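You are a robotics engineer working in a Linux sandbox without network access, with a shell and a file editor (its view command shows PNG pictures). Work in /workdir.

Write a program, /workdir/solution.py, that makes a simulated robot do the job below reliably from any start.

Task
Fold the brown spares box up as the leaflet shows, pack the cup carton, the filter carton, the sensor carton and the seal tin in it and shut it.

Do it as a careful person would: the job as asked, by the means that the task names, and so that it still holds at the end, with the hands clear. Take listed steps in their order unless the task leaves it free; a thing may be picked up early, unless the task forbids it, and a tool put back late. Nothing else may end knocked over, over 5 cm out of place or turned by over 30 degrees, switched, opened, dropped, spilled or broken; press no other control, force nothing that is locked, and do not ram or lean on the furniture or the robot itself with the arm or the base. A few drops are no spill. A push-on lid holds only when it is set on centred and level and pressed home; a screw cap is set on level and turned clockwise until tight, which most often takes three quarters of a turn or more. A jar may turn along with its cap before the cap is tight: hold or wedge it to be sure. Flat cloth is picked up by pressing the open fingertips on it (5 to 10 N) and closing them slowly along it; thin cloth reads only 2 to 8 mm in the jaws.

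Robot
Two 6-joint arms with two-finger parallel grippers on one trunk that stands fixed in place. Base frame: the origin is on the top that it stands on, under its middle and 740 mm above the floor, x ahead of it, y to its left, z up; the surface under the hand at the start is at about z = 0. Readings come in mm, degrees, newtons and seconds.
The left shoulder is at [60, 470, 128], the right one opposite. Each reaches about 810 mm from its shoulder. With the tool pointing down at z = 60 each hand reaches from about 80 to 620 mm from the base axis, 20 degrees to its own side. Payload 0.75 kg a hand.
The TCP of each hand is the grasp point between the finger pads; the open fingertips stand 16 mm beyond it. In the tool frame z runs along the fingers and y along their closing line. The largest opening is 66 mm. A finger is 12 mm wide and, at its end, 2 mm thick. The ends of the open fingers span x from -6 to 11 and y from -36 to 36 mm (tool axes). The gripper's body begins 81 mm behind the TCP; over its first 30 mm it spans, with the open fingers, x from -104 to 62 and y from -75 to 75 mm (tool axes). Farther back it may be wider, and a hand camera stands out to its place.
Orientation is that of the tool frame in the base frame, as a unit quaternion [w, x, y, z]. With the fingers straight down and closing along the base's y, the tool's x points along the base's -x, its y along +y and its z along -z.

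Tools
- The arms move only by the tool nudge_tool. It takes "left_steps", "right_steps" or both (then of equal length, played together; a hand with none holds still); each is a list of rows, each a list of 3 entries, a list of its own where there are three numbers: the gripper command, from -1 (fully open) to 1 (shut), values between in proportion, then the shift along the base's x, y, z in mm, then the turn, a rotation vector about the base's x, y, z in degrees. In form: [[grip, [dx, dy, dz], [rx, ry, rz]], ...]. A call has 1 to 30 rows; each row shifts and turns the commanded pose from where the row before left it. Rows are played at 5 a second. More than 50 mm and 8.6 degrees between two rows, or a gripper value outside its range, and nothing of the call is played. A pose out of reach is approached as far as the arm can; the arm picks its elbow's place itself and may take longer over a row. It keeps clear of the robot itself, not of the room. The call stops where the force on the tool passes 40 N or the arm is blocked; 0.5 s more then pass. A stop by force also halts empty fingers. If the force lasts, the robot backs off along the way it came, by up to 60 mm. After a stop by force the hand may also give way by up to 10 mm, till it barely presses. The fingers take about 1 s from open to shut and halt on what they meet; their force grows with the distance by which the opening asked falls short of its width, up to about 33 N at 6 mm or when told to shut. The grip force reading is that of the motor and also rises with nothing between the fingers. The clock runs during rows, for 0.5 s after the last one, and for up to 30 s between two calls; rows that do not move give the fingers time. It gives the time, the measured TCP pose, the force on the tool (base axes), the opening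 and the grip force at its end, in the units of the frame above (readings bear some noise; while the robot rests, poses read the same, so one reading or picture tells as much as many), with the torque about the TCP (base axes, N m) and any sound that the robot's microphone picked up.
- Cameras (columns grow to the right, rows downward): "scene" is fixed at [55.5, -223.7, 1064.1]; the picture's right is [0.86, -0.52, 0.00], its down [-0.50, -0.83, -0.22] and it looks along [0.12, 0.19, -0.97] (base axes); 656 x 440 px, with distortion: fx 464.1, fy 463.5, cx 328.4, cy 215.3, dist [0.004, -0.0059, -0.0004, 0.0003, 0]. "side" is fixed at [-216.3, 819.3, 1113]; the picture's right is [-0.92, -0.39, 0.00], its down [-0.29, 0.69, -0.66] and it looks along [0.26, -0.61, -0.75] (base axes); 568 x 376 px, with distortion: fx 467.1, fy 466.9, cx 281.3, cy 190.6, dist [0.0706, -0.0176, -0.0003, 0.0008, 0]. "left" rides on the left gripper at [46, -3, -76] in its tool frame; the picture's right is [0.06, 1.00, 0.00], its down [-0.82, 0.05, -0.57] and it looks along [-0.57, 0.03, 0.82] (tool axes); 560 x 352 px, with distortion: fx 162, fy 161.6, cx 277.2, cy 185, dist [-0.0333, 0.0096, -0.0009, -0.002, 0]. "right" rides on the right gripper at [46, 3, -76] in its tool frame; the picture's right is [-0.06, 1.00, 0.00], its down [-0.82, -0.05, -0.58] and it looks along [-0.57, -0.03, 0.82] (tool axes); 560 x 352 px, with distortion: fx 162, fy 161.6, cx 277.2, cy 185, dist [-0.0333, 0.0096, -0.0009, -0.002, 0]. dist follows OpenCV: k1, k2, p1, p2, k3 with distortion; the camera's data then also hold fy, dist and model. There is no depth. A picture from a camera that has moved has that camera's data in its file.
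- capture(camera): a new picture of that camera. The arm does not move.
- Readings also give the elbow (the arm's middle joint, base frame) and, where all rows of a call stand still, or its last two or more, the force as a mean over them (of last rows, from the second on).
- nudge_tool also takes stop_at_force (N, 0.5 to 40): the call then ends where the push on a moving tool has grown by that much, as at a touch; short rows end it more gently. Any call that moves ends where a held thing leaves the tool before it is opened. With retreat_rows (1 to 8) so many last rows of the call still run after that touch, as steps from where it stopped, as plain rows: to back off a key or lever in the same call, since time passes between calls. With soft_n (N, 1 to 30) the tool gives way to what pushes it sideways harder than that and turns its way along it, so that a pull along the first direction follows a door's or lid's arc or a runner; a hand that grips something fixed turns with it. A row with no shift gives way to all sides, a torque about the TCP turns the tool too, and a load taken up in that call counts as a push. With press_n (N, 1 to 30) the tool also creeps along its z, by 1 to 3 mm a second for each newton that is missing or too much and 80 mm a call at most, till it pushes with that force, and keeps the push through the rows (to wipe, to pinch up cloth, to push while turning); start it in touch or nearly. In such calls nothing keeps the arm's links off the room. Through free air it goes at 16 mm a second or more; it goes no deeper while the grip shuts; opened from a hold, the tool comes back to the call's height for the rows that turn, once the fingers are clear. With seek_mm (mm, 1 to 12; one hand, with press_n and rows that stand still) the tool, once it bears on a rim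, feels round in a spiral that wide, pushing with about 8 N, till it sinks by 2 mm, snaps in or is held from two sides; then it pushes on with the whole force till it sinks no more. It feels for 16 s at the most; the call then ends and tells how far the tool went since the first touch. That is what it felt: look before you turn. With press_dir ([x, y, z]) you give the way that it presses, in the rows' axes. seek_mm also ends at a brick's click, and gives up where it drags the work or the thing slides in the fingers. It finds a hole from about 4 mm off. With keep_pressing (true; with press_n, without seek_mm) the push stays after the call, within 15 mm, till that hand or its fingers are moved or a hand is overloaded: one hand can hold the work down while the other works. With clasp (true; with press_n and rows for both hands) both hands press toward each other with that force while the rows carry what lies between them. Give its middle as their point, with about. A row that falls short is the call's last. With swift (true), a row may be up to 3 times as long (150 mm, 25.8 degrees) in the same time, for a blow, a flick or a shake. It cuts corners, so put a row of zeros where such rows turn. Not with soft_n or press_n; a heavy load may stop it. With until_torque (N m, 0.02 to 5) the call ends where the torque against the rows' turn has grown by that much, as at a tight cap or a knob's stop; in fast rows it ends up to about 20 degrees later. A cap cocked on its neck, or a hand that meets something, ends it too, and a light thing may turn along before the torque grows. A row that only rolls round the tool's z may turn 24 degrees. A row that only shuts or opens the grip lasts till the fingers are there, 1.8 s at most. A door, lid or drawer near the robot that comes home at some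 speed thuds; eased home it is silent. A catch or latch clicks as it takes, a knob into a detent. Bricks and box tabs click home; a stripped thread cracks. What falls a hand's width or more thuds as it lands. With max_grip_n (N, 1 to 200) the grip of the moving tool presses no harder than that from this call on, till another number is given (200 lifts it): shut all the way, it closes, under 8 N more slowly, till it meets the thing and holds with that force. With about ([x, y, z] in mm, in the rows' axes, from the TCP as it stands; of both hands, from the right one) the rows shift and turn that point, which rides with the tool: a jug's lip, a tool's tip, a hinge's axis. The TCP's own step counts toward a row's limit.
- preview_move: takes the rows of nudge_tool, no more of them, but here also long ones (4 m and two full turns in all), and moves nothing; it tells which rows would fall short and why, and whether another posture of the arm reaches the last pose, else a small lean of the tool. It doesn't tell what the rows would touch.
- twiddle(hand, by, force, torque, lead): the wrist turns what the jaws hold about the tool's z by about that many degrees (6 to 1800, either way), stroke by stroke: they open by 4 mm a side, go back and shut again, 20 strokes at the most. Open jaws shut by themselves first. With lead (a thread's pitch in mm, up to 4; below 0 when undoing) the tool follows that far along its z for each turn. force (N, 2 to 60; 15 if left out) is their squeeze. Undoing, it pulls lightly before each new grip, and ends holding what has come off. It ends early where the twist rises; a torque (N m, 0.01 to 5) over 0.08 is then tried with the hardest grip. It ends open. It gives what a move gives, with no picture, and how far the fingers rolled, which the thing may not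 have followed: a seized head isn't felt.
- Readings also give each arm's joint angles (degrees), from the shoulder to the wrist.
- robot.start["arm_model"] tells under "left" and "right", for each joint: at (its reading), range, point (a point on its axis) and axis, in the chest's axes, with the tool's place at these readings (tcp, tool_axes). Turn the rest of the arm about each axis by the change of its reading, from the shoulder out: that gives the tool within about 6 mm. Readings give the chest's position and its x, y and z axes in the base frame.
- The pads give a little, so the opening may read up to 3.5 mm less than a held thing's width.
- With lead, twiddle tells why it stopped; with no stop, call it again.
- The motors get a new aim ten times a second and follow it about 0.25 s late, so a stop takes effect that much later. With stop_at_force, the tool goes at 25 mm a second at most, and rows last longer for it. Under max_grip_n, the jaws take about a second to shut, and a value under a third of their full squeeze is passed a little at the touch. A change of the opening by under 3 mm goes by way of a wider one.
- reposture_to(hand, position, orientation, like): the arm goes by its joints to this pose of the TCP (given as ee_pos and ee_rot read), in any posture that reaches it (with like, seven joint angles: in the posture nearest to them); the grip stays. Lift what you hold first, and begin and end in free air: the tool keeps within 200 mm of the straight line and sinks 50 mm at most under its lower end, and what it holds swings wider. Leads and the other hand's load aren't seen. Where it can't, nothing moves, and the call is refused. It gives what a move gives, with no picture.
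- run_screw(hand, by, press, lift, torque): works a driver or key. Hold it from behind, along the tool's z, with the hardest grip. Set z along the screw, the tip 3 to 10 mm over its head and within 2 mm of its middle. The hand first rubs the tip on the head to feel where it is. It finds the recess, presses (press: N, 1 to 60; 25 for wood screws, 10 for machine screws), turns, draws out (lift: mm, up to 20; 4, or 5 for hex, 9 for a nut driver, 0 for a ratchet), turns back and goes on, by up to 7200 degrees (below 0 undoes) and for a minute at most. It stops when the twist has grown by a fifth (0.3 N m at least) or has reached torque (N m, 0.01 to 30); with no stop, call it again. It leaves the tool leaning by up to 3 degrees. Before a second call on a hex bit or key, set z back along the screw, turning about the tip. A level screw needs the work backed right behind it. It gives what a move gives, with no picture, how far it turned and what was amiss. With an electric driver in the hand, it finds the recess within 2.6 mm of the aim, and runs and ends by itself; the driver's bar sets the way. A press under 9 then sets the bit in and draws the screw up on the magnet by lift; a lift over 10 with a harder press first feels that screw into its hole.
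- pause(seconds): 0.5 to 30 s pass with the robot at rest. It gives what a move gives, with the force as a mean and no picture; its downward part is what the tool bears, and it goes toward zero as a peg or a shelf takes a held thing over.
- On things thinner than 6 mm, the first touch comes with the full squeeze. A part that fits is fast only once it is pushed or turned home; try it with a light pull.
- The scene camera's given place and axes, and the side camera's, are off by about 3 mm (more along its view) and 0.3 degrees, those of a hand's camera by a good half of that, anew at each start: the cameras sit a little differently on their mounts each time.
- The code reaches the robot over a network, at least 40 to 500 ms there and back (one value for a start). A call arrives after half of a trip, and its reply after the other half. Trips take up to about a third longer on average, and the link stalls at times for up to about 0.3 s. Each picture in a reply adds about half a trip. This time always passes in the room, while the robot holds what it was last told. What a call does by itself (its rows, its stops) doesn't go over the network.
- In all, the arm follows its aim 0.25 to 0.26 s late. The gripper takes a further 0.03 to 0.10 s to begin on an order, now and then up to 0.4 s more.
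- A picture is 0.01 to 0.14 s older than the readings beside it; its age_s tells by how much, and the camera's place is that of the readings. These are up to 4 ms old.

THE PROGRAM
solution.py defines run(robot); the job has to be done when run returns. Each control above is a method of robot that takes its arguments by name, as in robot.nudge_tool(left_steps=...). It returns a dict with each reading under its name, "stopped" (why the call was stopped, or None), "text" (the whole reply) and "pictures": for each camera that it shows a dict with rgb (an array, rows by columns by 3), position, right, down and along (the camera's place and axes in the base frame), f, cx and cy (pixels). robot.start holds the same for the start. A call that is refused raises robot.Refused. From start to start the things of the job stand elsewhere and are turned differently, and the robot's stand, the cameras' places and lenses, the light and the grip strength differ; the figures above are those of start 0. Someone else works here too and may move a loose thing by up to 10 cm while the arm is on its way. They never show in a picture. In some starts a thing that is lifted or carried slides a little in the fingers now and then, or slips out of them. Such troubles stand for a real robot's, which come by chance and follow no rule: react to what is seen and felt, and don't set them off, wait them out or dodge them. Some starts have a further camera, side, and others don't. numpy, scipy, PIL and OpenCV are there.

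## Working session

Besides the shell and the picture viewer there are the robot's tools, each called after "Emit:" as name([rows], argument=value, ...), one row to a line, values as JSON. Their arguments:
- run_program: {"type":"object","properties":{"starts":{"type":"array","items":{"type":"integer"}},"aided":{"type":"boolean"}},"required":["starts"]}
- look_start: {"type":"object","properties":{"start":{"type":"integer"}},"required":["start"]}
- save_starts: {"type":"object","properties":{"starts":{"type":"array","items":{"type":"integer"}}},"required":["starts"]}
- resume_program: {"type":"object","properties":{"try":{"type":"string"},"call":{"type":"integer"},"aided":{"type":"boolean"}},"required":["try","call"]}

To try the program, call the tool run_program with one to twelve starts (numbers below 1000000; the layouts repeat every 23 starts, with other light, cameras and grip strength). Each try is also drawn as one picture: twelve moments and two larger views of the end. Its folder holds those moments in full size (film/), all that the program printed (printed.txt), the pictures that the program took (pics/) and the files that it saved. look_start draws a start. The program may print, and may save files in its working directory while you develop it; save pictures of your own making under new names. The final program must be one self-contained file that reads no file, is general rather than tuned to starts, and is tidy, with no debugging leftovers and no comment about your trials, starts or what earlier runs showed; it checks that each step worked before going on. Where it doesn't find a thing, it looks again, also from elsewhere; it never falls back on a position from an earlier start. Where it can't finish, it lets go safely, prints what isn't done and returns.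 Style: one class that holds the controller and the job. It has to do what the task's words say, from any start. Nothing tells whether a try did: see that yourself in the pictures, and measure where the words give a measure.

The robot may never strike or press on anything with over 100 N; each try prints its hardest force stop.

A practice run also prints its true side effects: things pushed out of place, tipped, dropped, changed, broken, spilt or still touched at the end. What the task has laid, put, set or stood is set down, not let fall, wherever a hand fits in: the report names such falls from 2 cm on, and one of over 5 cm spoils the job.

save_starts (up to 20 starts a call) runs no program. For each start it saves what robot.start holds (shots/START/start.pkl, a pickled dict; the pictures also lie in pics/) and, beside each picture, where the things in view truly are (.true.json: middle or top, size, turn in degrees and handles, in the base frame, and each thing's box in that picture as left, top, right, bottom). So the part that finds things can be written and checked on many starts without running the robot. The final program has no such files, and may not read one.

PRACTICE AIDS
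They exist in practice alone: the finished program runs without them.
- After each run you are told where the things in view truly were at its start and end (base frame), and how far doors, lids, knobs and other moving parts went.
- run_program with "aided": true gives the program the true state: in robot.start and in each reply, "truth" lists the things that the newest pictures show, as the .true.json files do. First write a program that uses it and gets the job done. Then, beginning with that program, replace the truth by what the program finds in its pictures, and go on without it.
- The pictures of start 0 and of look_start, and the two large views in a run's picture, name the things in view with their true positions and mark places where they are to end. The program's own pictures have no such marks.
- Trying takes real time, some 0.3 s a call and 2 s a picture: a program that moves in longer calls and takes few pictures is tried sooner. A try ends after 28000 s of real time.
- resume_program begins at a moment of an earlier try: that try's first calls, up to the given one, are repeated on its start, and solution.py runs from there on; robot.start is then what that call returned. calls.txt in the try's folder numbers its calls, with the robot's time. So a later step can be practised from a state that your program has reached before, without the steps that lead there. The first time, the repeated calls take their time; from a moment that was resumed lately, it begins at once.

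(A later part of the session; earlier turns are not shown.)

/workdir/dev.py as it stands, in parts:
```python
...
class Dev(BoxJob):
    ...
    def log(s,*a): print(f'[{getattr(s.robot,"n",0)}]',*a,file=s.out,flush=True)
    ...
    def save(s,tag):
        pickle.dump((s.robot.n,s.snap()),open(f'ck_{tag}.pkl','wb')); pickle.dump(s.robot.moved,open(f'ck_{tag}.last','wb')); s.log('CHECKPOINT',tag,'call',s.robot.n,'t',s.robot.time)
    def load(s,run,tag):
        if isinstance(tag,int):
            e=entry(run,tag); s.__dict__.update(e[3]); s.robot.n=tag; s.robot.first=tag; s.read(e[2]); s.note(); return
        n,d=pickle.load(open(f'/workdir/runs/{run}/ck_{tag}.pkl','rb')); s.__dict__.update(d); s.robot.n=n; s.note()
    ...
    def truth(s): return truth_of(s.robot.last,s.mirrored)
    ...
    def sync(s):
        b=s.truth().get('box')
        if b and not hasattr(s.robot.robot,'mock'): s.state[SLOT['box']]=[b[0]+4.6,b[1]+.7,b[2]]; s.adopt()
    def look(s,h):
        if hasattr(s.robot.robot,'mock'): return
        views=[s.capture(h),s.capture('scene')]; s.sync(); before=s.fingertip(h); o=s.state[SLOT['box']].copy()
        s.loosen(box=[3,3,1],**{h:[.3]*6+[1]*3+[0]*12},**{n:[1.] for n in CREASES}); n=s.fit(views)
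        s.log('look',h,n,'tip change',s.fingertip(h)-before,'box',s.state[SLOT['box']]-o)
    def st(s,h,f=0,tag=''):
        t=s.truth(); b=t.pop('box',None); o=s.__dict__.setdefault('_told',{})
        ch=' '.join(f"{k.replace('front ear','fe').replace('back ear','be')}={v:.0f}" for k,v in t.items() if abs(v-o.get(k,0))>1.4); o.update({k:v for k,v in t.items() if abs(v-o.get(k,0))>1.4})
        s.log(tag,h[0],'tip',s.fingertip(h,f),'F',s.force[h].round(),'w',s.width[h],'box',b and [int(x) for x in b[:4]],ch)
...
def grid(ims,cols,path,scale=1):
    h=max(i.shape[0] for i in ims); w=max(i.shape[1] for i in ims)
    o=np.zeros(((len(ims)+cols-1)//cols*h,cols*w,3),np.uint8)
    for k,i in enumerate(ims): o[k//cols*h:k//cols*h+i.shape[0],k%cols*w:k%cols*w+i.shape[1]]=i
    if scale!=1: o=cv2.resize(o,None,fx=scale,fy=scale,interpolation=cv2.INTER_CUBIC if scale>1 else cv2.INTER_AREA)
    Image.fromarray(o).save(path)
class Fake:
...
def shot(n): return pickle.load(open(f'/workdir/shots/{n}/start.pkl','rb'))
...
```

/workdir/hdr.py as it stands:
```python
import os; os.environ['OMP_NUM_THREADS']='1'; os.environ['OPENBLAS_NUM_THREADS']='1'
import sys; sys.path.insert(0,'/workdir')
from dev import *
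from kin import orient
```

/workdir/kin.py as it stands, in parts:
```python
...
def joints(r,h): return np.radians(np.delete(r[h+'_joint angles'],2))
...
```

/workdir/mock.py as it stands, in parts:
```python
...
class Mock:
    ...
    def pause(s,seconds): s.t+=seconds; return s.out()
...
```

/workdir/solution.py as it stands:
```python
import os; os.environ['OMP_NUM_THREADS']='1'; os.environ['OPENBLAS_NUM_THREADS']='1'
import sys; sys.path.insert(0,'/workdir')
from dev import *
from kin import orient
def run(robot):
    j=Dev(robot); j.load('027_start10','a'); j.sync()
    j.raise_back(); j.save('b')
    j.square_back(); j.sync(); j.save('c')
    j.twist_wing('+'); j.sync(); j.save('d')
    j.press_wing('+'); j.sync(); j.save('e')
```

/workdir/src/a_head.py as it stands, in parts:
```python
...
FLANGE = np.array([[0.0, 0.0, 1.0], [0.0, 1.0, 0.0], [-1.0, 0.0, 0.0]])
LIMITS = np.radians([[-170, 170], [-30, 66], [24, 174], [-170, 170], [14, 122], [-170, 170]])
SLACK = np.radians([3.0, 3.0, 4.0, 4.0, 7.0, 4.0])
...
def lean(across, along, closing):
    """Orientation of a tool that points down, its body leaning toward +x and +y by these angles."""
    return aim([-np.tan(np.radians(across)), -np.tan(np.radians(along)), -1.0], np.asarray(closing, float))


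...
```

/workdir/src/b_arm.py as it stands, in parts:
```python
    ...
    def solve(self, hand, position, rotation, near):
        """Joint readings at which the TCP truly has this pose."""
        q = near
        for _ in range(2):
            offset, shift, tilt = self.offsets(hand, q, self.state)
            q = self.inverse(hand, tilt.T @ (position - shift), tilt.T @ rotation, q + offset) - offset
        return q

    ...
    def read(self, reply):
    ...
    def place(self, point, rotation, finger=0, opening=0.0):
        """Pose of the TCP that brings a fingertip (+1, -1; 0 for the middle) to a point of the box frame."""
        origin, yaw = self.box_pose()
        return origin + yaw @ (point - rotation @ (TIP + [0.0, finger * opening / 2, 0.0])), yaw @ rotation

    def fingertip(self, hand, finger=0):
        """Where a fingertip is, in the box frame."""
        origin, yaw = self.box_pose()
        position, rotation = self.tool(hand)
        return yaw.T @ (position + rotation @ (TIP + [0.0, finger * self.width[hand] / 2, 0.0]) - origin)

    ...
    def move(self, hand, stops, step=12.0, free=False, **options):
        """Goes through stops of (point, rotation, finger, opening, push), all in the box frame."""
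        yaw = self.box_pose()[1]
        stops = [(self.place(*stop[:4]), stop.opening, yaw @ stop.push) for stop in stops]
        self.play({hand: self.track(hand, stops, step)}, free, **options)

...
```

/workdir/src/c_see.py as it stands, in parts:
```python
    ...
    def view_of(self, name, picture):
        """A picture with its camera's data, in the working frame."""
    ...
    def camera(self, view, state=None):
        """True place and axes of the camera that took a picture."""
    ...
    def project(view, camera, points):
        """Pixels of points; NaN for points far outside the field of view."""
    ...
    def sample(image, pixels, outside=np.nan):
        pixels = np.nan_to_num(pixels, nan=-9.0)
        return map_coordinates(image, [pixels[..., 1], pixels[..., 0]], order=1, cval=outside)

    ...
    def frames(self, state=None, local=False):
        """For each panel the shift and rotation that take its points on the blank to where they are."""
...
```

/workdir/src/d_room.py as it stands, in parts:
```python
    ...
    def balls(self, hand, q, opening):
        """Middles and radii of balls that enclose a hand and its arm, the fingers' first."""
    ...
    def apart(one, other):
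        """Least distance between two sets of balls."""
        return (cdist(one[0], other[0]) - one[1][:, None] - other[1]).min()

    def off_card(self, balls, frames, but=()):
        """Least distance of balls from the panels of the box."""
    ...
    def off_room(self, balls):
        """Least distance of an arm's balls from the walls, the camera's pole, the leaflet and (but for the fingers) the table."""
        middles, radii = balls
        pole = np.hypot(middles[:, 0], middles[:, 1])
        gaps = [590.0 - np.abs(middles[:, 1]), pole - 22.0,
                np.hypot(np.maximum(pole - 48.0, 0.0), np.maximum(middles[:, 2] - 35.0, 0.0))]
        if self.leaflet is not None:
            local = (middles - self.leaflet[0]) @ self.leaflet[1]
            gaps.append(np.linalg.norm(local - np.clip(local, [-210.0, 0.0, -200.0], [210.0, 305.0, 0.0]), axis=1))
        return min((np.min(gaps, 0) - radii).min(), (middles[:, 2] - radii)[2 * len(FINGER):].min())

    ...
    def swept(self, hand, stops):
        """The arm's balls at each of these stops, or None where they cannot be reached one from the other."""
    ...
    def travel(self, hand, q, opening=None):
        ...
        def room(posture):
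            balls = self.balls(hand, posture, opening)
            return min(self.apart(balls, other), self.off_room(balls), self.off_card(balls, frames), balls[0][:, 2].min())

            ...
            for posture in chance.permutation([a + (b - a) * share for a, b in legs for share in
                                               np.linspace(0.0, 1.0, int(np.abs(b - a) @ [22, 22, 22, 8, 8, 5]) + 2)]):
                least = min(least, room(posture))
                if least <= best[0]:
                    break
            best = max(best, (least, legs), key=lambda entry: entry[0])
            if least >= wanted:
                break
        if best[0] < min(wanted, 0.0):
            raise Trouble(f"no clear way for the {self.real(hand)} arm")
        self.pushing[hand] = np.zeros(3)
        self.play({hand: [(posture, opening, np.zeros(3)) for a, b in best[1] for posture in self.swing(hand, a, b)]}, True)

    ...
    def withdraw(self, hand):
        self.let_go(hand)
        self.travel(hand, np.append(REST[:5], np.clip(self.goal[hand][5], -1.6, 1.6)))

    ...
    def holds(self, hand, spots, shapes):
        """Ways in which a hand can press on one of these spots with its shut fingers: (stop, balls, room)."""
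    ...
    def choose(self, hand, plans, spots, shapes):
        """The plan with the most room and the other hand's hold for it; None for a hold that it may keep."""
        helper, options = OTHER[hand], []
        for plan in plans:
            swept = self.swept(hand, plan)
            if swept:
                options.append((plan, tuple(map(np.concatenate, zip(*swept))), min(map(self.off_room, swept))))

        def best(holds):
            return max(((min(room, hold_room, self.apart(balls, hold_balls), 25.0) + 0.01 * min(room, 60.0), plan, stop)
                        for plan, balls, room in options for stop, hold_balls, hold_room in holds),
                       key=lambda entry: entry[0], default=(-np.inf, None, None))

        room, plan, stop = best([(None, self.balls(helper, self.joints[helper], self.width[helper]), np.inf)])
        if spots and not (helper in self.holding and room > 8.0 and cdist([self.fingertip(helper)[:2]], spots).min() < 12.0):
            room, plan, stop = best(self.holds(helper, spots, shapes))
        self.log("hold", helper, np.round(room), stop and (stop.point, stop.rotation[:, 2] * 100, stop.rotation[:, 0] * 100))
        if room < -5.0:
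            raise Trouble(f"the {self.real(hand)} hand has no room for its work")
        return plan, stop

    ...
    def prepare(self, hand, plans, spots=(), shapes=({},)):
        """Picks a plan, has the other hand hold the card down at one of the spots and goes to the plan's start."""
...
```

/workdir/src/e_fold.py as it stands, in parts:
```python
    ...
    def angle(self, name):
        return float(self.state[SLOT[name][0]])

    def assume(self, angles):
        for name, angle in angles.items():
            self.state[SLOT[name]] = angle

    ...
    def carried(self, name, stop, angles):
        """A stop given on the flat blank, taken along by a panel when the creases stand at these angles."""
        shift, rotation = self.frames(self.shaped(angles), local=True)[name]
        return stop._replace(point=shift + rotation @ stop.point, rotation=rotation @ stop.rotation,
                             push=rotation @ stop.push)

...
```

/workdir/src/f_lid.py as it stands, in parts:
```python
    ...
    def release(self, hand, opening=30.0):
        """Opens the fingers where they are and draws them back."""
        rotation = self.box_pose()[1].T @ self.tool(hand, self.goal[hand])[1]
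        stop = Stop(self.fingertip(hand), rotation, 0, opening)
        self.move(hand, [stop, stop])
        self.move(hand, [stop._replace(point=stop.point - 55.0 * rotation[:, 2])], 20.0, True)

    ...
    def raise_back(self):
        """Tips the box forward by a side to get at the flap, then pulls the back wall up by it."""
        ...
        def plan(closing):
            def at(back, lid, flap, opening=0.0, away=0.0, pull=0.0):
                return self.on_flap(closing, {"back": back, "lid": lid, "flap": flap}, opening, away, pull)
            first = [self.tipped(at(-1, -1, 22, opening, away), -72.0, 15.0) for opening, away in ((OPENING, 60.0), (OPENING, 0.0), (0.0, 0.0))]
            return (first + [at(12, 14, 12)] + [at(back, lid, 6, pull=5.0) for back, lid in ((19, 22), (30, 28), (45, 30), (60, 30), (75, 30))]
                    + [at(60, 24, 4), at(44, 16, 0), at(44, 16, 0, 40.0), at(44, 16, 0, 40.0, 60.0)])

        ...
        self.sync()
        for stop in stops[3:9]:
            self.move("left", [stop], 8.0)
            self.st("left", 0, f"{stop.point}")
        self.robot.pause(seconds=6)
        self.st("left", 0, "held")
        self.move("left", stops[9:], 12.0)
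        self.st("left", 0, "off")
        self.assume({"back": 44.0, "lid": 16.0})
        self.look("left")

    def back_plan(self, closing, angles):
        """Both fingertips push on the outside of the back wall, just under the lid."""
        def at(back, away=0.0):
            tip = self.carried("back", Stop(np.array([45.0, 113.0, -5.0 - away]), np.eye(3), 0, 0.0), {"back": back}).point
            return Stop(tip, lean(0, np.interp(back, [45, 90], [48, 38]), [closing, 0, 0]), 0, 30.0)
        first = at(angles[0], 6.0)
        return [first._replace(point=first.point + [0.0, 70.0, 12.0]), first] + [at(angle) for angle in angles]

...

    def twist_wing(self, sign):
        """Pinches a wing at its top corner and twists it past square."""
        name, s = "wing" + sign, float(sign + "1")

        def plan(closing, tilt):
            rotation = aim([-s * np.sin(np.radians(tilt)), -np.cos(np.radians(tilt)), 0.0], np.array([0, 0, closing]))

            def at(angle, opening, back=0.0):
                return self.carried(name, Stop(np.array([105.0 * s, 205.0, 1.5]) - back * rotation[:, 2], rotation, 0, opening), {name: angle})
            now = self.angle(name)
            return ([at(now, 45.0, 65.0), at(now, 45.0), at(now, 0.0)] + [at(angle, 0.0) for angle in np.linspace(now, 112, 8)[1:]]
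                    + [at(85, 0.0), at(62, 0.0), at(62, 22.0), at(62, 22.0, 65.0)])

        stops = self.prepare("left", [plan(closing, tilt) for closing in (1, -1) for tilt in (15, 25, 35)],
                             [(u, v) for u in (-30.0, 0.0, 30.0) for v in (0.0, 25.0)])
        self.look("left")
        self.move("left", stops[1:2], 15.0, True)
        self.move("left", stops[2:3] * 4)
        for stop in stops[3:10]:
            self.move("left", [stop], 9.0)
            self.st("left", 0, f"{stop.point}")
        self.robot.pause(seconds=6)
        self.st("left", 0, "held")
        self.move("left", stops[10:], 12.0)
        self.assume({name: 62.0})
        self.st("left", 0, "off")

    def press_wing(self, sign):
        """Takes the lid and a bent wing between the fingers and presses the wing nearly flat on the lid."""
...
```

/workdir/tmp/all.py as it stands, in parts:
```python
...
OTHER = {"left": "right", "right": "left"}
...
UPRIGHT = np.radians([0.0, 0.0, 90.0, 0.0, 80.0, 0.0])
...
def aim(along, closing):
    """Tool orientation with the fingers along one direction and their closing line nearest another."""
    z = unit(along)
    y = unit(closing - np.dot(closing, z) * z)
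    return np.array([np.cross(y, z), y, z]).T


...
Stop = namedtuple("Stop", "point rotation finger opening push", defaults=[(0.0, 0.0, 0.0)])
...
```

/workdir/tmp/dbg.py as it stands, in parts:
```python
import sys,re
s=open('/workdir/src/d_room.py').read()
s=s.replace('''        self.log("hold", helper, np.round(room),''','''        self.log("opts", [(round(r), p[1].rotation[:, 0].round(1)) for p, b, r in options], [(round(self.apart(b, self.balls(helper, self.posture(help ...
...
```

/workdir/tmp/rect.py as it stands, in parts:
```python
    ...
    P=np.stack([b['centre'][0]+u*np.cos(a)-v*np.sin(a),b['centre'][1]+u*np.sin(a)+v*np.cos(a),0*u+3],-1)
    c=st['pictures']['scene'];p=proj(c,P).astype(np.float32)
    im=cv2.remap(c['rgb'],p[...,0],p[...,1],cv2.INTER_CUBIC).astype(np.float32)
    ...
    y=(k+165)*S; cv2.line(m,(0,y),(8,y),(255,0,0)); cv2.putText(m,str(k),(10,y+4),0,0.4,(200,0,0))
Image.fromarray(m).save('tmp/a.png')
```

```bash
cd /workdir
python3 - <<'E'
s=open('dev.py').read()
s=s.replace("not hasattr(s.robot.robot,'mock')","getattr(s.robot.robot,'mock',0) is not True").replace("if hasattr(s.robot.robot,'mock'): return","if getattr(s.robot.robot,'mock',0) is True: return")
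s=s.replace("""        b=s.truth().get('box')
        if b and""","""        b=s.truth().get('box')
        if b and abs(b[3])<3 and""")
open('dev.py','w').write(s)
s=open('src/d_room.py').read()
s=s.replace("""        if best[0] < min(wanted, 0.0):""","""        if best[0] < min(room(start) - 1.0, -3.0):""")
s=s.replace("""                options.append((plan, tuple(map(np.concatenate, zip(*swept))), min(map(self.off_room, swept))))""",
"""                room = min(*map(self.off_room, swept), 3.0 * self.off_card(swept[0], self.frames()))
                options.append((plan, tuple(map(np.concatenate, zip(*swept))), room))""")
open('src/d_room.py','w').write(s)
s=open('src/f_lid.py').read()
a=s.index('    def back_plan'); b=s.index('    def twist_wing')
s=s[:a]+s[b:]
s=s.replace('''        self.assume({"back": 44.0, "lid": 16.0})
''','''        self.assume({"back": 38.0, "lid": 16.0})
        self.release("right")
''')
s=s.replace("(60, 30), (75, 30))]","(62, 30), (80, 30))]")
s+='''
    def twist_flap(self):
        """Pinches the flap and twists it past square."""
        back, lid = self.angle("back"), self.angle("lid")

        def plan(closing, tilt):
            rotation = aim([np.sin(np.radians(tilt)), -np.cos(np.radians(tilt)), 0.0], np.array([0, 0, closing]))

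            def at(angle, opening, away=0.0):
                give = np.interp(angle, [60.0, 105.0], [0.0, 5.0])
                stop = Stop(np.array([40.0, 268.0, 1.5]) - away * rotation[:, 2], rotation, 0, opening)
                return self.carried("flap", stop, {"flap": angle, "back": back - give, "lid": lid - give})
            now = self.angle("flap")
            return ([at(now, 50.0, 65.0), at(now, 50.0), at(now, 0.0)] + [at(angle, 0.0) for angle in np.linspace(now, 108, 8)[1:]]
                    + [at(85, 0.0), at(62, 0.0), at(62, 24.0), at(62, 24.0, 65.0)])

        stops = self.prepare("left", [plan(closing, tilt) for closing in (1, -1) for tilt in (-40, -25, 25, 40)],
                             [(u, v) for u in (-30.0, 0.0, 30.0) for v in (-20.0, 10.0)])
        self.look("left")
        self.move("left", stops[1:2], 15.0, True)
        self.move("left", stops[2:3] * 4)
        for stop in stops[3:10]:
            self.move("left", [stop], 9.0)
            self.st("left", 0, f"{stop.point}")
        self.robot.pause(seconds=6)
        self.st("left", 0, "held")
        self.move("left", stops[10:], 12.0)
        self.assume({"flap": 62.0})
        self.st("left", 0, "off")

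    def behind_lid(self, closing, back, lid, away=0.0):
        """The upper finger bears on the lid near its hinge; the lower one comes to lie behind the back wall."""
        tip = self.carried("lid", Stop(np.array([0.0, 157.5, -1.0]), np.eye(3), 0, 0.0), {"back": back, "lid": lid}).point
        tilt = np.interp(back + lid, [60.0, 110.0, 145.0, 180.0], [54.0, 45.0, 45.0, 35.0])
        return Stop(tip + [0.0, away, 0.0], lean(0, tilt, [0, -closing, 0]), closing, np.interp(back + lid, [110.0, 145.0, 180.0], [60.0, 47.0, 45.0]))

    def lid_plan(self, closing, last):
        back, lid = self.angle("back"), self.angle("lid")
        return ([self.behind_lid(closing, back, lid, away) for away in (65.0, 10.0)]
                + [self.behind_lid(closing, angle, lid) for angle in np.linspace(back, 92.0, 5)]
                + [self.behind_lid(closing, 92.0, angle) for angle in np.linspace(lid, last, 5)[1:]])

    def square_back(self):
        """Pushes the back wall up against the ears and holds it there for a while."""
        lid = self.angle("lid")
        stops = self.prepare("left", [self.lid_plan(closing, lid) for closing in (1, -1)], [(u, -20.0) for u in (-30.0, 0.0, 30.0)],
                             [{"back": 90.0, "lid": lid + 8.0}])
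        self.look("left")
        for stop in stops[1:7]:
            self.move("left", [stop], 8.0)
            self.st("left", stop.finger, f"{stop.point}")
        self.robot.pause(seconds=6)
        self.st("left", 0, "held")
        self.move("left", stops[5::-1], 12.0)
        self.assume({"back": 52.0})
        self.st("left", 0, "off")

    def tuck_plan(self, closing):
        """The lower finger bends the flap in and the upper one takes the lid down with it."""
        def at(lid, flap, opening, away=0.0, reach=20.0):
            tip = self.carried("flap", Stop(np.array([0.0, 252.8 + reach, -0.5]), np.eye(3), 0, 0.0), {"back": 89.0, "lid": lid, "flap": flap}).point
            rotation = lean(0, -40, [0, -closing, 0])
            return Stop(tip - away * rotation[:, 2], rotation, closing, opening)
        now = self.angle("flap")
        return [at(55, now, 34.0, 40.0), at(55, now, 34.0, 4.0), at(58, (now + 100) / 2, 34.0), at(63, 98, 32.0), at(70, 104, 30.0), at(76, 104, 30.0), at(82, 101, 27.0, 0.0, 17.0)]

    def shut(self):
        """Pushes the lid most of the way down against a backstop, tucks the flap in and presses the lid home."""
        def backstop(closing):
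            stop = Stop(np.array([0.0, -75.5, 28.0]), lean(0, -42, [closing, 0, 0]), 0, 50.0)
            return [stop._replace(point=stop.point + [0.0, -25.0, 45.0]), stop._replace(point=stop.point + [0.0, -6.0, 0.0]), stop]

        self.withdraw("left")
        brace = self.prepare("right", [backstop(1), backstop(-1)])
        self.look("right")
        self.move("right", brace[1:], 8.0, True)
        stops = self.prepare("left", [self.lid_plan(closing, 55.0) for closing in (1, -1)])
        self.look("left")
        for stop in stops[1:]:
            self.move("left", [stop], 8.0)
            self.st("left", stop.finger, f"{stop.point}")
        self.assume({"back": 89.0, "lid": 55.0})
        self.look("right")
        self.save("s1")
        self.move("right", brace[1::-1], 12.0, True)
        self.st("right", 0, "off")
        tuck = self.prepare("right", [self.tuck_plan(closing) for closing in (1, -1)])
        self.look("right")
        self.save("s2")
        for stop in tuck[1:]:
            self.move("right", [stop], 5.0)
            self.st("right", stop.finger, f"{stop.point}")
        self.save("s3")
        top = Stop(np.array([0.0, -45.0, 51.0]), tuck[0].rotation, -tuck[0].finger, 0.0)
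        here = Stop(self.fingertip("right", top.finger), top.rotation, top.finger, 50.0)
        self.move("right", [here._replace(point=here.point, opening=27.0)], 5.0)
        self.move("right", [top._replace(point=np.array([0.0, here.point[1], 60.0]), opening=45.0), top._replace(opening=45.0), top._replace(opening=45.0, push=(0.0, 0.0, -12.0))], 4.0)
        self.st("right", top.finger, f"pressed {self.heard}")
        self.robot.pause(seconds=6)
        self.move("left", [stops[-1]._replace(point=stops[-1].point + [0.0, 40.0, 40.0])])
        self.st("left", 0, "off")
        self.move("right", [top._replace(point=top.point + [0.0, -20.0, 70.0], opening=45.0)])
        self.st("right", 0, "off")
        self.robot.pause(seconds=10)
        self.st("right", 0, "later")
'''
open('src/f_lid.py','w').write(s)
E
cat hdr.py - > solution.py <<'E'
def run(robot):
    j=Dev(robot); j.load('027_start10','a'); j.sync()
    j.raise_back(); j.save('b')
    for s in '+-':
        j.twist_wing(s); j.sync(); j.save('t'+s)
        j.press_wing(s); j.sync(); j.save('p'+s)
    j.twist_flap(); j.sync(); j.save('f')
    j.square_back(); j.sync(); j.save('q')
    j.shut()
E
time python3 mock.py 027_start10 a 2>&1 | tail -1; grep -E "CLOSE left|CLOSE arms|hold |CHECK" tmp/mock/out.txt | cut -c1-170
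```

```text
dev.Trouble: the left hand has no room for its work
[189] hold left 25.0 None
[193] hold right -inf None
real	0m1.127s
user	0m0.752s
sys	0m0.162s
```

```bash
cd /workdir; python3 - <<'E'
s=open('src/f_lid.py').read()
s=s.replace("[at(back, lid, 6, pull=5.0) for back, lid in ((19, 22), (30, 28), (45, 30), (62, 30), (80, 30))]","[at(*angles, pull=5.0) for angles in ((19, 22, 6), (30, 28, 6), (45, 30, 6), (62, 30, 0), (78, 30, -8))]")
open('src/f_lid.py','w').write(s)
E
time python3 mock.py 027_start10 a 2>&1 | tail -1; grep -E "CLOSE left|CLOSE arms|hold |CHECK" tmp/mock/out.txt | cut -c1-170
```

```text
dev.Trouble: the left hand has no room for its work
[189] hold left 25.0 None
[193] hold right 16.0 None
[209] CHECKPOINT b call 209 t 48.3
[209] hold right 21.0 (array([-30. ,   0. ,   4.5]), array([ 20.4,  15.9, -96.6]), array([-18.7, -96.2, -19.8]))
[221] CLOSE left {'flap': (1, [27, -26, -40])}
[222] CLOSE left {'lid': (0, [21, -20, -28]), 'flap': (0, [23, -13, -32])}
[224] CLOSE left {'flap': (0, [27, -26, -40]), 'lid': (0, [21, -20, -28])}
[225] CHECKPOINT t+ call 225 t 88.0
[225] hold right 18.0 (array([-30. ,   0. ,   4.5]), array([ 20.4,  15.9, -96.6]), array([-18.7, -96.2, -19.8]))
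[243] CHECKPOINT p+ call 243 t 129.1
[243] hold right -7.0 (array([-30. ,   0. ,   4.5]), array([ 20.4,  15.9, -96.6]), array([-18.7, -96.2, -19.8]))
real	0m6.562s
user	0m6.535s
sys	0m0.024s
```

```bash
cd /workdir; python3 - <<'E'
s=open('dev.py').read()
s=s.replace("    def look(s,h):","""    def choose(s,hand,plans,spots,shapes):
        try: return super().choose(hand,plans,spots,shapes)
        except Trouble:
            H=s.holds(OTHER[hand],spots,shapes) if spots else [(None,s.balls(OTHER[hand],s.joints[OTHER[hand]],s.width[OTHER[hand]]),99)]
            for i,plan in enumerate(plans):
                w=s.swept(hand,plan)
                if not w:
                    q=UPRIGHT; Q=[]
                    for st in plan: q=s.solve(hand,*s.place(*st[:4]),q); Q.append(np.degrees(q))
                    s.log('plan',i,'unreachable',np.min(Q,0).round(),np.max(Q,0).round())
                else:
                    b=tuple(map(np.concatenate,zip(*w))); s.log('plan',i,'room',[round(s.off_room(x)) for x in w],'card',round(s.off_card(w[0],s.frames())),'apart',max([round(min(r,s.apart(b,hb))) for _,hb,r in H],default=None))
            raise
    def look(s,h):""")
open('dev.py','w').write(s)
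E
python3 mock.py 027_start10 a 2>&1 | tail -1; grep -E "plan " tmp/mock/out.txt | cut -c1-170
```

```text
dev.Trouble: the left hand has no room for its work
[243] plan 0 unreachable [ 71. -43. 131. -38.  35. -52.] [109. -20. 150.  19.  60.  -9.]
[243] plan 1 unreachable [ 70. -34. 123. -53.  47. -30.] [123. -14. 148.  18.  70.  -8.]
[243] plan 2 room [-7, 8, 8, 13, 19, 25, 32, 38, 45, 50, 40, 31, 31, 10] card 37 apart 30
[243] plan 3 unreachable [ 71. -44. 132. -36.  34. 124.] [106. -21. 150.  19.  60. 171.]
[243] plan 4 unreachable [ 70. -36. 124. -52.  47. 148.] [122. -15. 149.  18.  70. 171.]
[243] plan 5 unreachable [ 70. -25. 116. -58.  59. 161.] [130.  -8. 147.  16.  80. 172.]
```

```bash
cd /workdir; python3 - <<'E'
import sys; sys.path.insert(0,'/workdir')
from dev import *
ims=[]
for n in range(23):
    s=shot(n); j=Dev(Fake(s),False); j.mirrored=n in (2,5,7,15,19)
    v=j.view_of('scene',s['pictures']['scene']); cam=j.camera(v)
    X,Y=np.meshgrid(np.arange(700,-400,-5.),np.arange(900,-800,-5.),indexing='ij')
    px=j.project(v,cam,np.stack([X,Y,0*X],-1))
    im=np.stack([j.sample(v['rgb'][...,c],px,0) for c in range(3)],-1).astype(np.uint8).copy()
    for y in (595,-595): cv2.line(im,(int((900-y)/5),0),(int((900-y)/5),220),(255,0,0),1)
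    cv2.putText(im,str(n),(3,15),0,.5,(255,255,0),1); ims.append(im)
grid(ims,5,'tmp/a.png')
E
```

```text
(no output)
```

View /workdir/tmp/a.png

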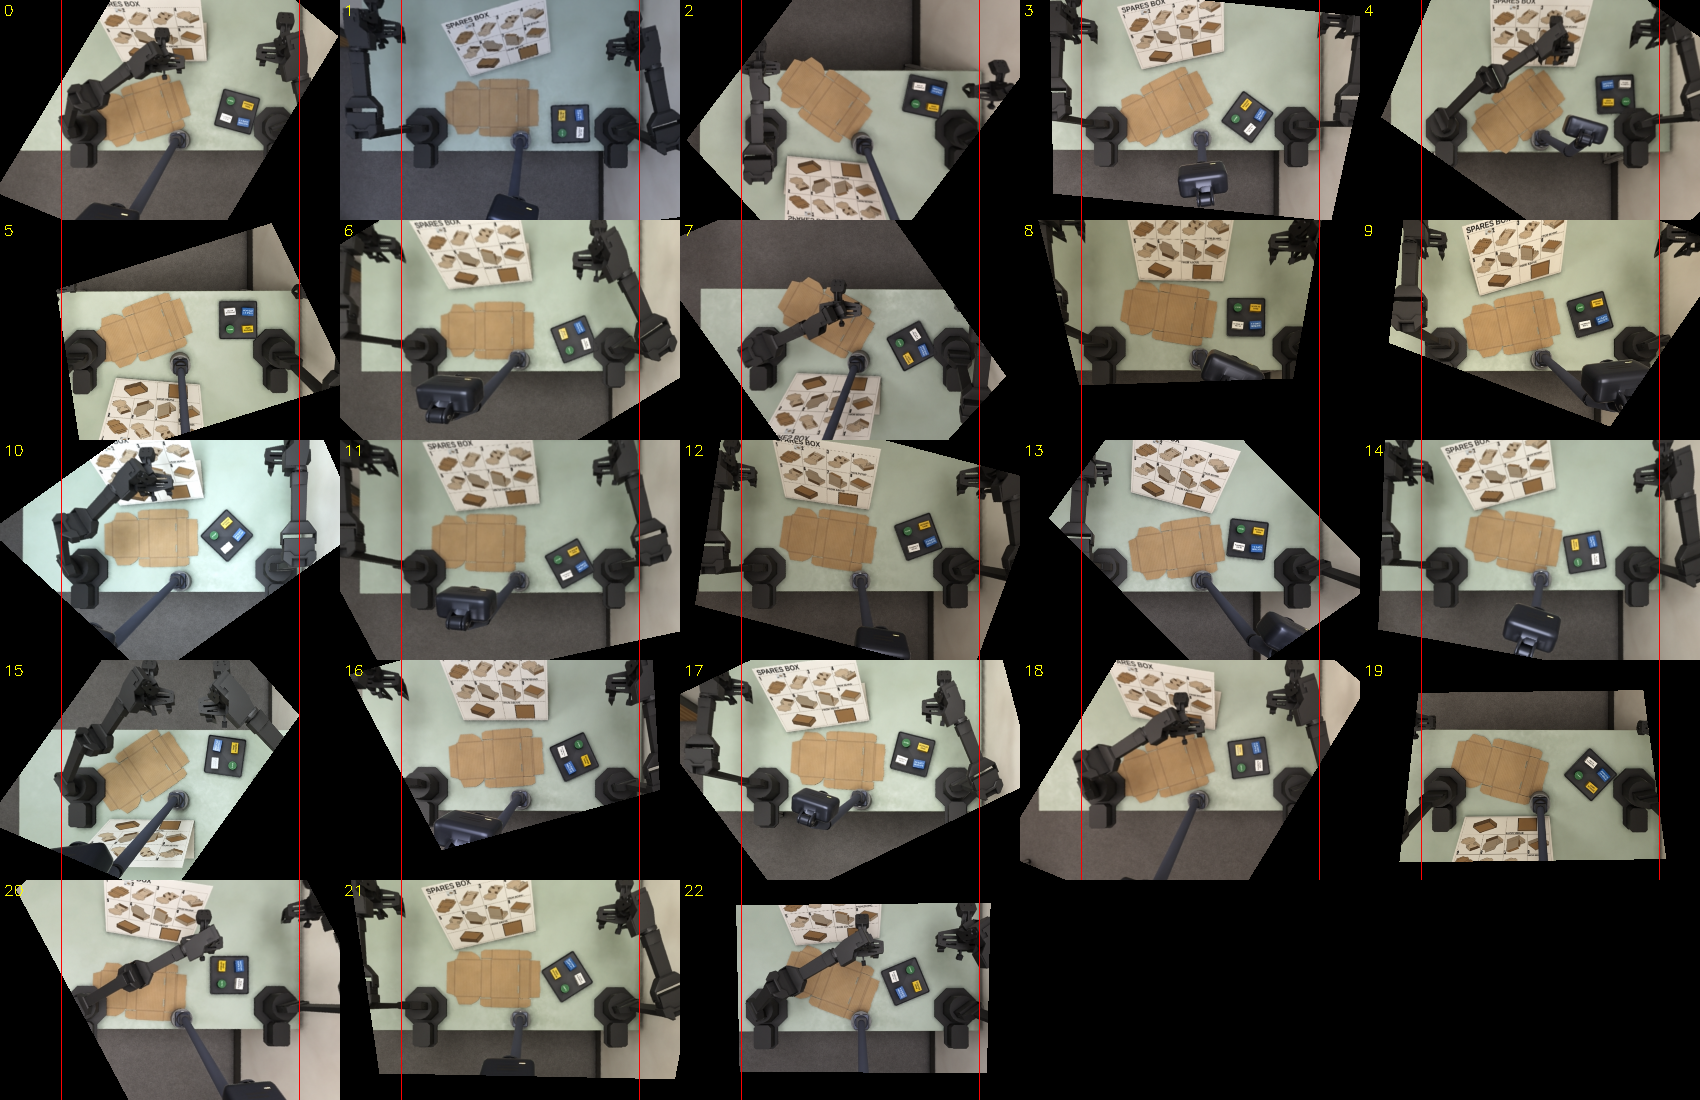

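```bash
cd /workdir; sed -i 's/\[-30, 66\]/[-50, 66]/' src/a_head.py; sed -i 's/gaps = \[590.0 - np.abs(middles\[:, 1\]), /gaps = [590.0 + middles[:, 1], /' src/d_room.py; python3 mock.py 027_start10 a 2>&1 | tail -1; grep -E "plan |CLOSE left|CLOSE arms|hold |CHECK" tmp/mock/out.txt | cut -c1-170 | tail -n +10
```

```text
dev.Trouble: the left hand has no room for its work
[243] CHECKPOINT p+ call 243 t 129.1
[243] hold right 26.0 (array([-30. ,  25. ,   4.5]), array([ 20.2,  16.1, -96.6]), array([-96.3,  21.2, -16.6]))
[257] CLOSE left {'flap': (1, [27, 26, -40])}
[258] CLOSE left {'lid': (0, [21, 20, -28]), 'flap': (0, [23, 13, -32])}
[260] CLOSE left {'flap': (0, [27, 26, -40]), 'lid': (0, [21, 20, -28])}
[261] CHECKPOINT t- call 261 t 176.6
[261] hold right -inf None
[261] plan 0 unreachable [  89.  -61.  151. -118.   16.  -98.] [114. -28. 165. -49.  48. -32.]
[261] plan 1 unreachable [  98.  -55.  150. -131.   39.  -54.] [133. -21. 173. -66.  65. -12.]
[261] plan 2 unreachable [  87.  -61.  151. -116.   14.   76.] [111. -29. 164. -45.  46. 145.]
[261] plan 3 unreachable [  97.  -57.  151. -131.   36.  122.] [131. -22. 172. -65.  64. 166.]
```

```bash
cd /workdir; cat hdr.py - > solution.py <<'E'
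def run(robot):
    j=Dev(robot); j.load('027_start10','a'); j.sync()
    j.raise_back(); j.save('b')
    j.square_back(); j.sync(); j.save('q')
    for s in '+-':
        j.twist_wing(s); j.sync(); j.save('t'+s)
        j.press_wing(s); j.sync(); j.save('p'+s)
    j.twist_flap(); j.sync(); j.save('f')
    j.shut()
E
python3 mock.py 027_start10 a 2>&1 | tail -1; grep -E "plan |CLOSE left|CLOSE arms|hold |CHECK" tmp/mock/out.txt | cut -c1-150 | tail -n +3
```

```text
mock ok, calls 133 time 325
[209] CHECKPOINT b call 209 t 48.3
[209] hold right 6.0 (array([ 30. , -20. ,   4.5]), array([ 22.2,  13.3, -96.6]), array([-43.8,  89.8,   2.3]))
[214] CLOSE left {'lid': (2, [-28, -56, -40]), 'flap': (0, [-40, -75, -85])}
[215] CLOSE left {'lid': (0, [-28, -56, -56]), 'flap': (1, [-40, -60, -75])}
[216] CLOSE left {'lid': (0, [-28, -34, -56]), 'flap': (0, [-40, -45, -95])}
[217] CLOSE left {'lid': (0, [-40, -15, -75]), 'flap': (0, [-72, -25, -116])}
[218] CLOSE left {'lid': (0, [40, 5, -95]), 'flap': (0, [-72, -5, -132])}
[219] CLOSE left {'lid': (0, [-26, 34, -36]), 'flap': (0, [-72, 15, -148]), 'wing+': (1, [-88, 25, -100])}
[221] CLOSE left {'lid': (0, [-28, -56, -56]), 'flap': (0, [-40, -45, -95])}
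[222] CHECKPOINT q call 222 t 79.7
[222] hold right 25.0 (array([-30. ,  25. ,   4.5]), array([ 20.2,  16.1, -96.6]), array([-96.3,  21.2, -16.6]))
[236] CLOSE left {'flap': (1, [27, -26, -40])}
[237] CLOSE left {'lid': (0, [21, -20, -28]), 'flap': (0, [23, -13, -32])}
[239] CLOSE left {'flap': (0, [27, -26, -40]), 'lid': (0, [21, -20, -28])}
[240] CHECKPOINT t+ call 240 t 126.4
[240] hold right 26.0 None
[242] CLOSE left {'flap': (1, [-28, -29, -40])}
[243] CLOSE left {'flap': (1, [-28, -28, -40])}
[244] CLOSE left {'flap': (1, [-21, -22, -28])}
[245] CLOSE left {'flap': (1, [-21, -19, -28])}
[246] CLOSE left {'flap': (1, [-21, -18, -28])}
[247] CLOSE left {'flap': (2, [-21, -15, -28])}
[248] CLOSE left {'flap': (2, [-21, -12, -28])}
[249] CLOSE left {'flap': (2, [-21, -9, -28]), 'wing+': (3, [10, 7, -28])}
[252] CHECKPOINT p+ call 252 t 152.7
[252] hold right 25.0 None
[260] CLOSE left {'flap': (1, [27, 26, -40])}
[261] CLOSE left {'lid': (0, [21, 20, -28]), 'flap': (0, [23, 13, -32])}
[263] CLOSE left {'flap': (0, [27, 26, -40]), 'lid': (0, [21, 20, -28])}
[264] CHECKPOINT t- call 264 t 182.0
[264] hold right 26.0 None
[276] CHECKPOINT p- call 276 t 208.9
[276] hold right 2.0 (array([-30. ,  10. ,   5.5]), array([  8.6,  41.4, -90.6]), array([-56.2,  77.1,  29.9]))
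[284] CLOSE left {'flap': (1, [21, -3, -28])}
[285] CLOSE left {'flap': (0, [21, 11, -28])}
[286] CLOSE left {'flap': (3, [23, 13, -32])}
[290] CLOSE arms 5
[291] CLOSE arms 1
[293] CLOSE arms 1
[293] CLOSE left {'pole': (-16, [38, -38, -230])}
[294] CHECKPOINT f call 294 t 254.2
[295] hold left 26.0 None
[299] hold right 25.0 None
[302] CLOSE left {'lid': (0, [-21, -41, -28]), 'flap': (1, [-40, -75, -75])}
[303] CLOSE left {'lid': (0, [-28, -34, -52]), 'flap': (2, [-40, -75, -85])}
[304] CLOSE left {'lid': (0, [-40, -30, -85]), 'flap': (1, [-40, -60, -95])}
[305] CLOSE left {'lid': (0, [-40, -15, -85]), 'flap': (0, [-40, -60, -105])}
[306] CLOSE left {'lid': (0, [-40, -15, -105]), 'flap': (2, [-38, -15, -105]), 'wing+': (1, [-88, -15, -100])}
[307] CLOSE left {'lid': (0, [-40, 0, -85]), 'flap': (0, [-72, -25, -116]), 'wing+': (0, [-88, -15, -100])}
[308] CLOSE left {'lid': (0, [-24, 28, -32]), 'wing+': (0, [-88, -15, -100])}
[309] CLOSE left {'lid': (0, [-21, 35, -28]), 'flap': (2, [-40, -25, -132]), 'wing+': (0, [-88, -10, -100])}
[310] CHECKPOINT s1 call 310 t 285.4
[311] hold left 26.0 None
[312] CHECKPOINT s2 call 312 t 291.8
[318] CHECKPOINT s3 call 318 t 301.2
```

```bash
cd /workdir; sed -i 's/at(62, 24.0), at(62, 24.0, 65.0)/at(62, 24.0), at(62, 24.0, 42.0)/' src/f_lid.py; python3 mock.py 027_start10 a 2>&1 | tail -1; grep -E "plan |pole|CLOSE arms|hold " tmp/mock/out.txt | cut -c1-150 | tail -n +8
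```

```text
mock ok, calls 134 time 324
[276] hold right 17.0 (array([30. , 10. ,  4.5]), array([ -9.7,  24. , -96.6]), array([-94.2,  29. ,  16.6]))
[293] CLOSE left {'pole': (-2, [-38, 38, -230]), 'wing-': (3, [-72, 25, -100])}
[294] CLOSE left {'pole': (-2, [-38, 38, -230])}
[295] hold left 26.0 None
[299] hold right 25.0 None
[312] hold left 26.0 None
```

Emit:
resume_program(try="027_start10", call=189, aided=true)

```text
start 10: the program crashed; ended at 609 s after 71 calls; force stops 0; side effects: sb box is still touched; sb box lid is still touched; sb box right dust is still touched; picture: runs/029_start10/film.png
truly, at the start (base frame, mm): brown spares box middle [216.0, 93.0, 2.0], turned 1.0 degrees; cup carton middle [227.0, -287.0, 15.0], turned 140.0 degrees; brown spares box inside top [215.0, 95.0, 3.0], turned 1.0 degrees; filter carton middle [164.0, -227.0, 14.0], turned 131.0 degrees; sensor carton middle [286.0, -226.0, 14.0], turned 133.0 degrees; seal tin middle [224.0, -164.0, 14.0], turned 136.0 degrees; leaflet middle [492.0, 107.0, 133.0], turned -85.0 degrees; brown spares box right front ear middle [338.0, -2.0, 2.0], turned to -0.0 degrees (shut 90.0, open 0.0); brown spares box right side middle [336.0, 96.0, 2.0], turned to 0.0 degrees (shut 90.0, open 0.0); brown spares box front wall middle [218.0, -3.0, 2.0], turned to -0.0 degrees (shut 90.0, open 0.0); brown spares box wall top middle [218.0, -30.0, 2.0], turned to -0.0 degrees (shut 90.0, open 0.0); brown spares box inner wall middle [219.0, -57.0, 2.0], turned to 0.0 degrees (shut 90.0, open 0.0); brown spares box right back ear middle [334.0, 191.0, 2.0], turned to 0.0 degrees (shut 90.0, open 0.0); brown spares box back wall middle [213.0, 189.0, 2.0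], turned to -0.0 degrees (shut 90.0, open 0.0); brown spares box left front ear middle [97.0, -7.0, 2.0], turned to -0.0 degrees (shut 90.0, open 0.0); brown spares box right lid wing middle [322.0, 285.0, 2.0], turned to 0.0 degrees (shut 90.0, open 0.0)
truly, at the end (base frame, mm): brown spares box middle [175.0, 17.0, 2.0], turned 0.0 degrees; cup carton middle [227.0, -287.0, 15.0], turned 140.0 degrees; brown spares box inside top [175.0, 19.0, 3.0], turned 0.0 degrees; filter carton middle [164.0, -227.0, 14.0], turned 131.0 degrees; sensor carton middle [286.0, -226.0, 14.0], turned 133.0 degrees; seal tin middle [224.0, -164.0, 14.0], turned 136.0 degrees; brown spares box right lid wing middle [249.0, 157.0, 96.0], turned to 161.4 degrees (shut 90.0, open 0.0); brown spares box left back ear middle [105.0, 88.0, 26.0], turned to 85.2 degrees (shut 90.0, open 0.0); brown spares box back wall middle [175.0, 106.0, 18.0], turned to 43.9 degrees (shut 90.0, open 0.0); brown spares box left side middle [78.0, 17.0, 26.0], turned to 88.8 degrees (shut 90.0, open 0.0); brown spares box lid middle [175.0, 160.0, 90.0], turned to 12.7 degrees (shut 90.0, open 0.0); brown spares box lid flap middle [175.0, 208.0, 162.0], turned to -1.3 degrees (shut 90.0, open 0.0); brown spares box inner wall middle [175.0, -47.0, 27.0], turned to 97.4 degrees (shut 90.0, open 0.0); brown spares box left front ear middle [107.0, -51.0, 26.0], turned to 89.6 degrees (shut 90.0, open 0.0); brown spares box front wall middle [175.0, -54.0, 26.0], turned to 89.5 degrees (shut 90.0, open 0.0); brown spares box wall top middle [175.0, -51.0, 50.0], turned to 81.7 degrees (shut 90.0, open 0.0)
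truly, parts that move: brown spares box right front ear turns from 90 (shut) to 0 (open) degrees: -0 at the start, -22.6 to 136.4 on the way, 89.6 at the end; brown spares box right side turns from 90 (shut) to 0 (open) degrees: 0 at the start, 0 to 144.3 on the way, 89.8 at the end; brown spares box front wall turns from 90 (shut) to 0 (open) degrees: -0 at the start, -0 to 90.6 on the way, 89.5 at the end; brown spares box wall top turns from 90 (shut) to 0 (open) degrees: -0 at the start, -0 to 97.8 on the way, 81.7 at the end; brown spares box inner wall turns from 90 (shut) to 0 (open) degrees: 0 at the start, 0 to 110.5 on the way, 97.4 at the end; brown spares box right back ear turns from 90 (shut) to 0 (open) degrees: 0 at the start, -22.5 to 137.3 on the way, 86.2 at the end; brown spares box back wall turns from 90 (shut) to 0 (open) degrees: -0 at the start, -1.4 to 88.5 on the way, 43.9 at the end; brown spares box left front ear turns from 90 (shut) to 0 (open) degrees: -0 at the start, -19.1 to 135.7 on the way, 89.6 at the end
Traceback (most recent call last):
  File "solution.py", line 11, in run
    j.press_wing(s); j.sync(); j.save('p'+s)
    ~~~~~~~~~~~~^^^
  File "/workdir/tmp/all.py", line 1002, in press_wing
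    self.move("left", [stop], 7.0)
    ~~~~~~~~~^^^^^^^^^^^^^^^^^^^^^
  File "/workdir/tmp/all.py", line 329, in move
    self.play({hand: self.track(hand, stops, step)}, free, **options)
    ~~~~~~~~~^^^^^^^^^^^^^^^^^^^^^^^^^^^^^^^^^^^^^^^^^^^^^^^^^^^^^^^^
  File "/workdir/dev.py", line 71, in play
    return super().play(tracks,free,**k)
           ~~~~~~~~~~~~^^^^^^^^^^^^^^^^^
  File "/workdir/tmp/all.py", line 281, in play
    raise Trouble("a move was cut short")
dev.Trouble: a move was cut short
```

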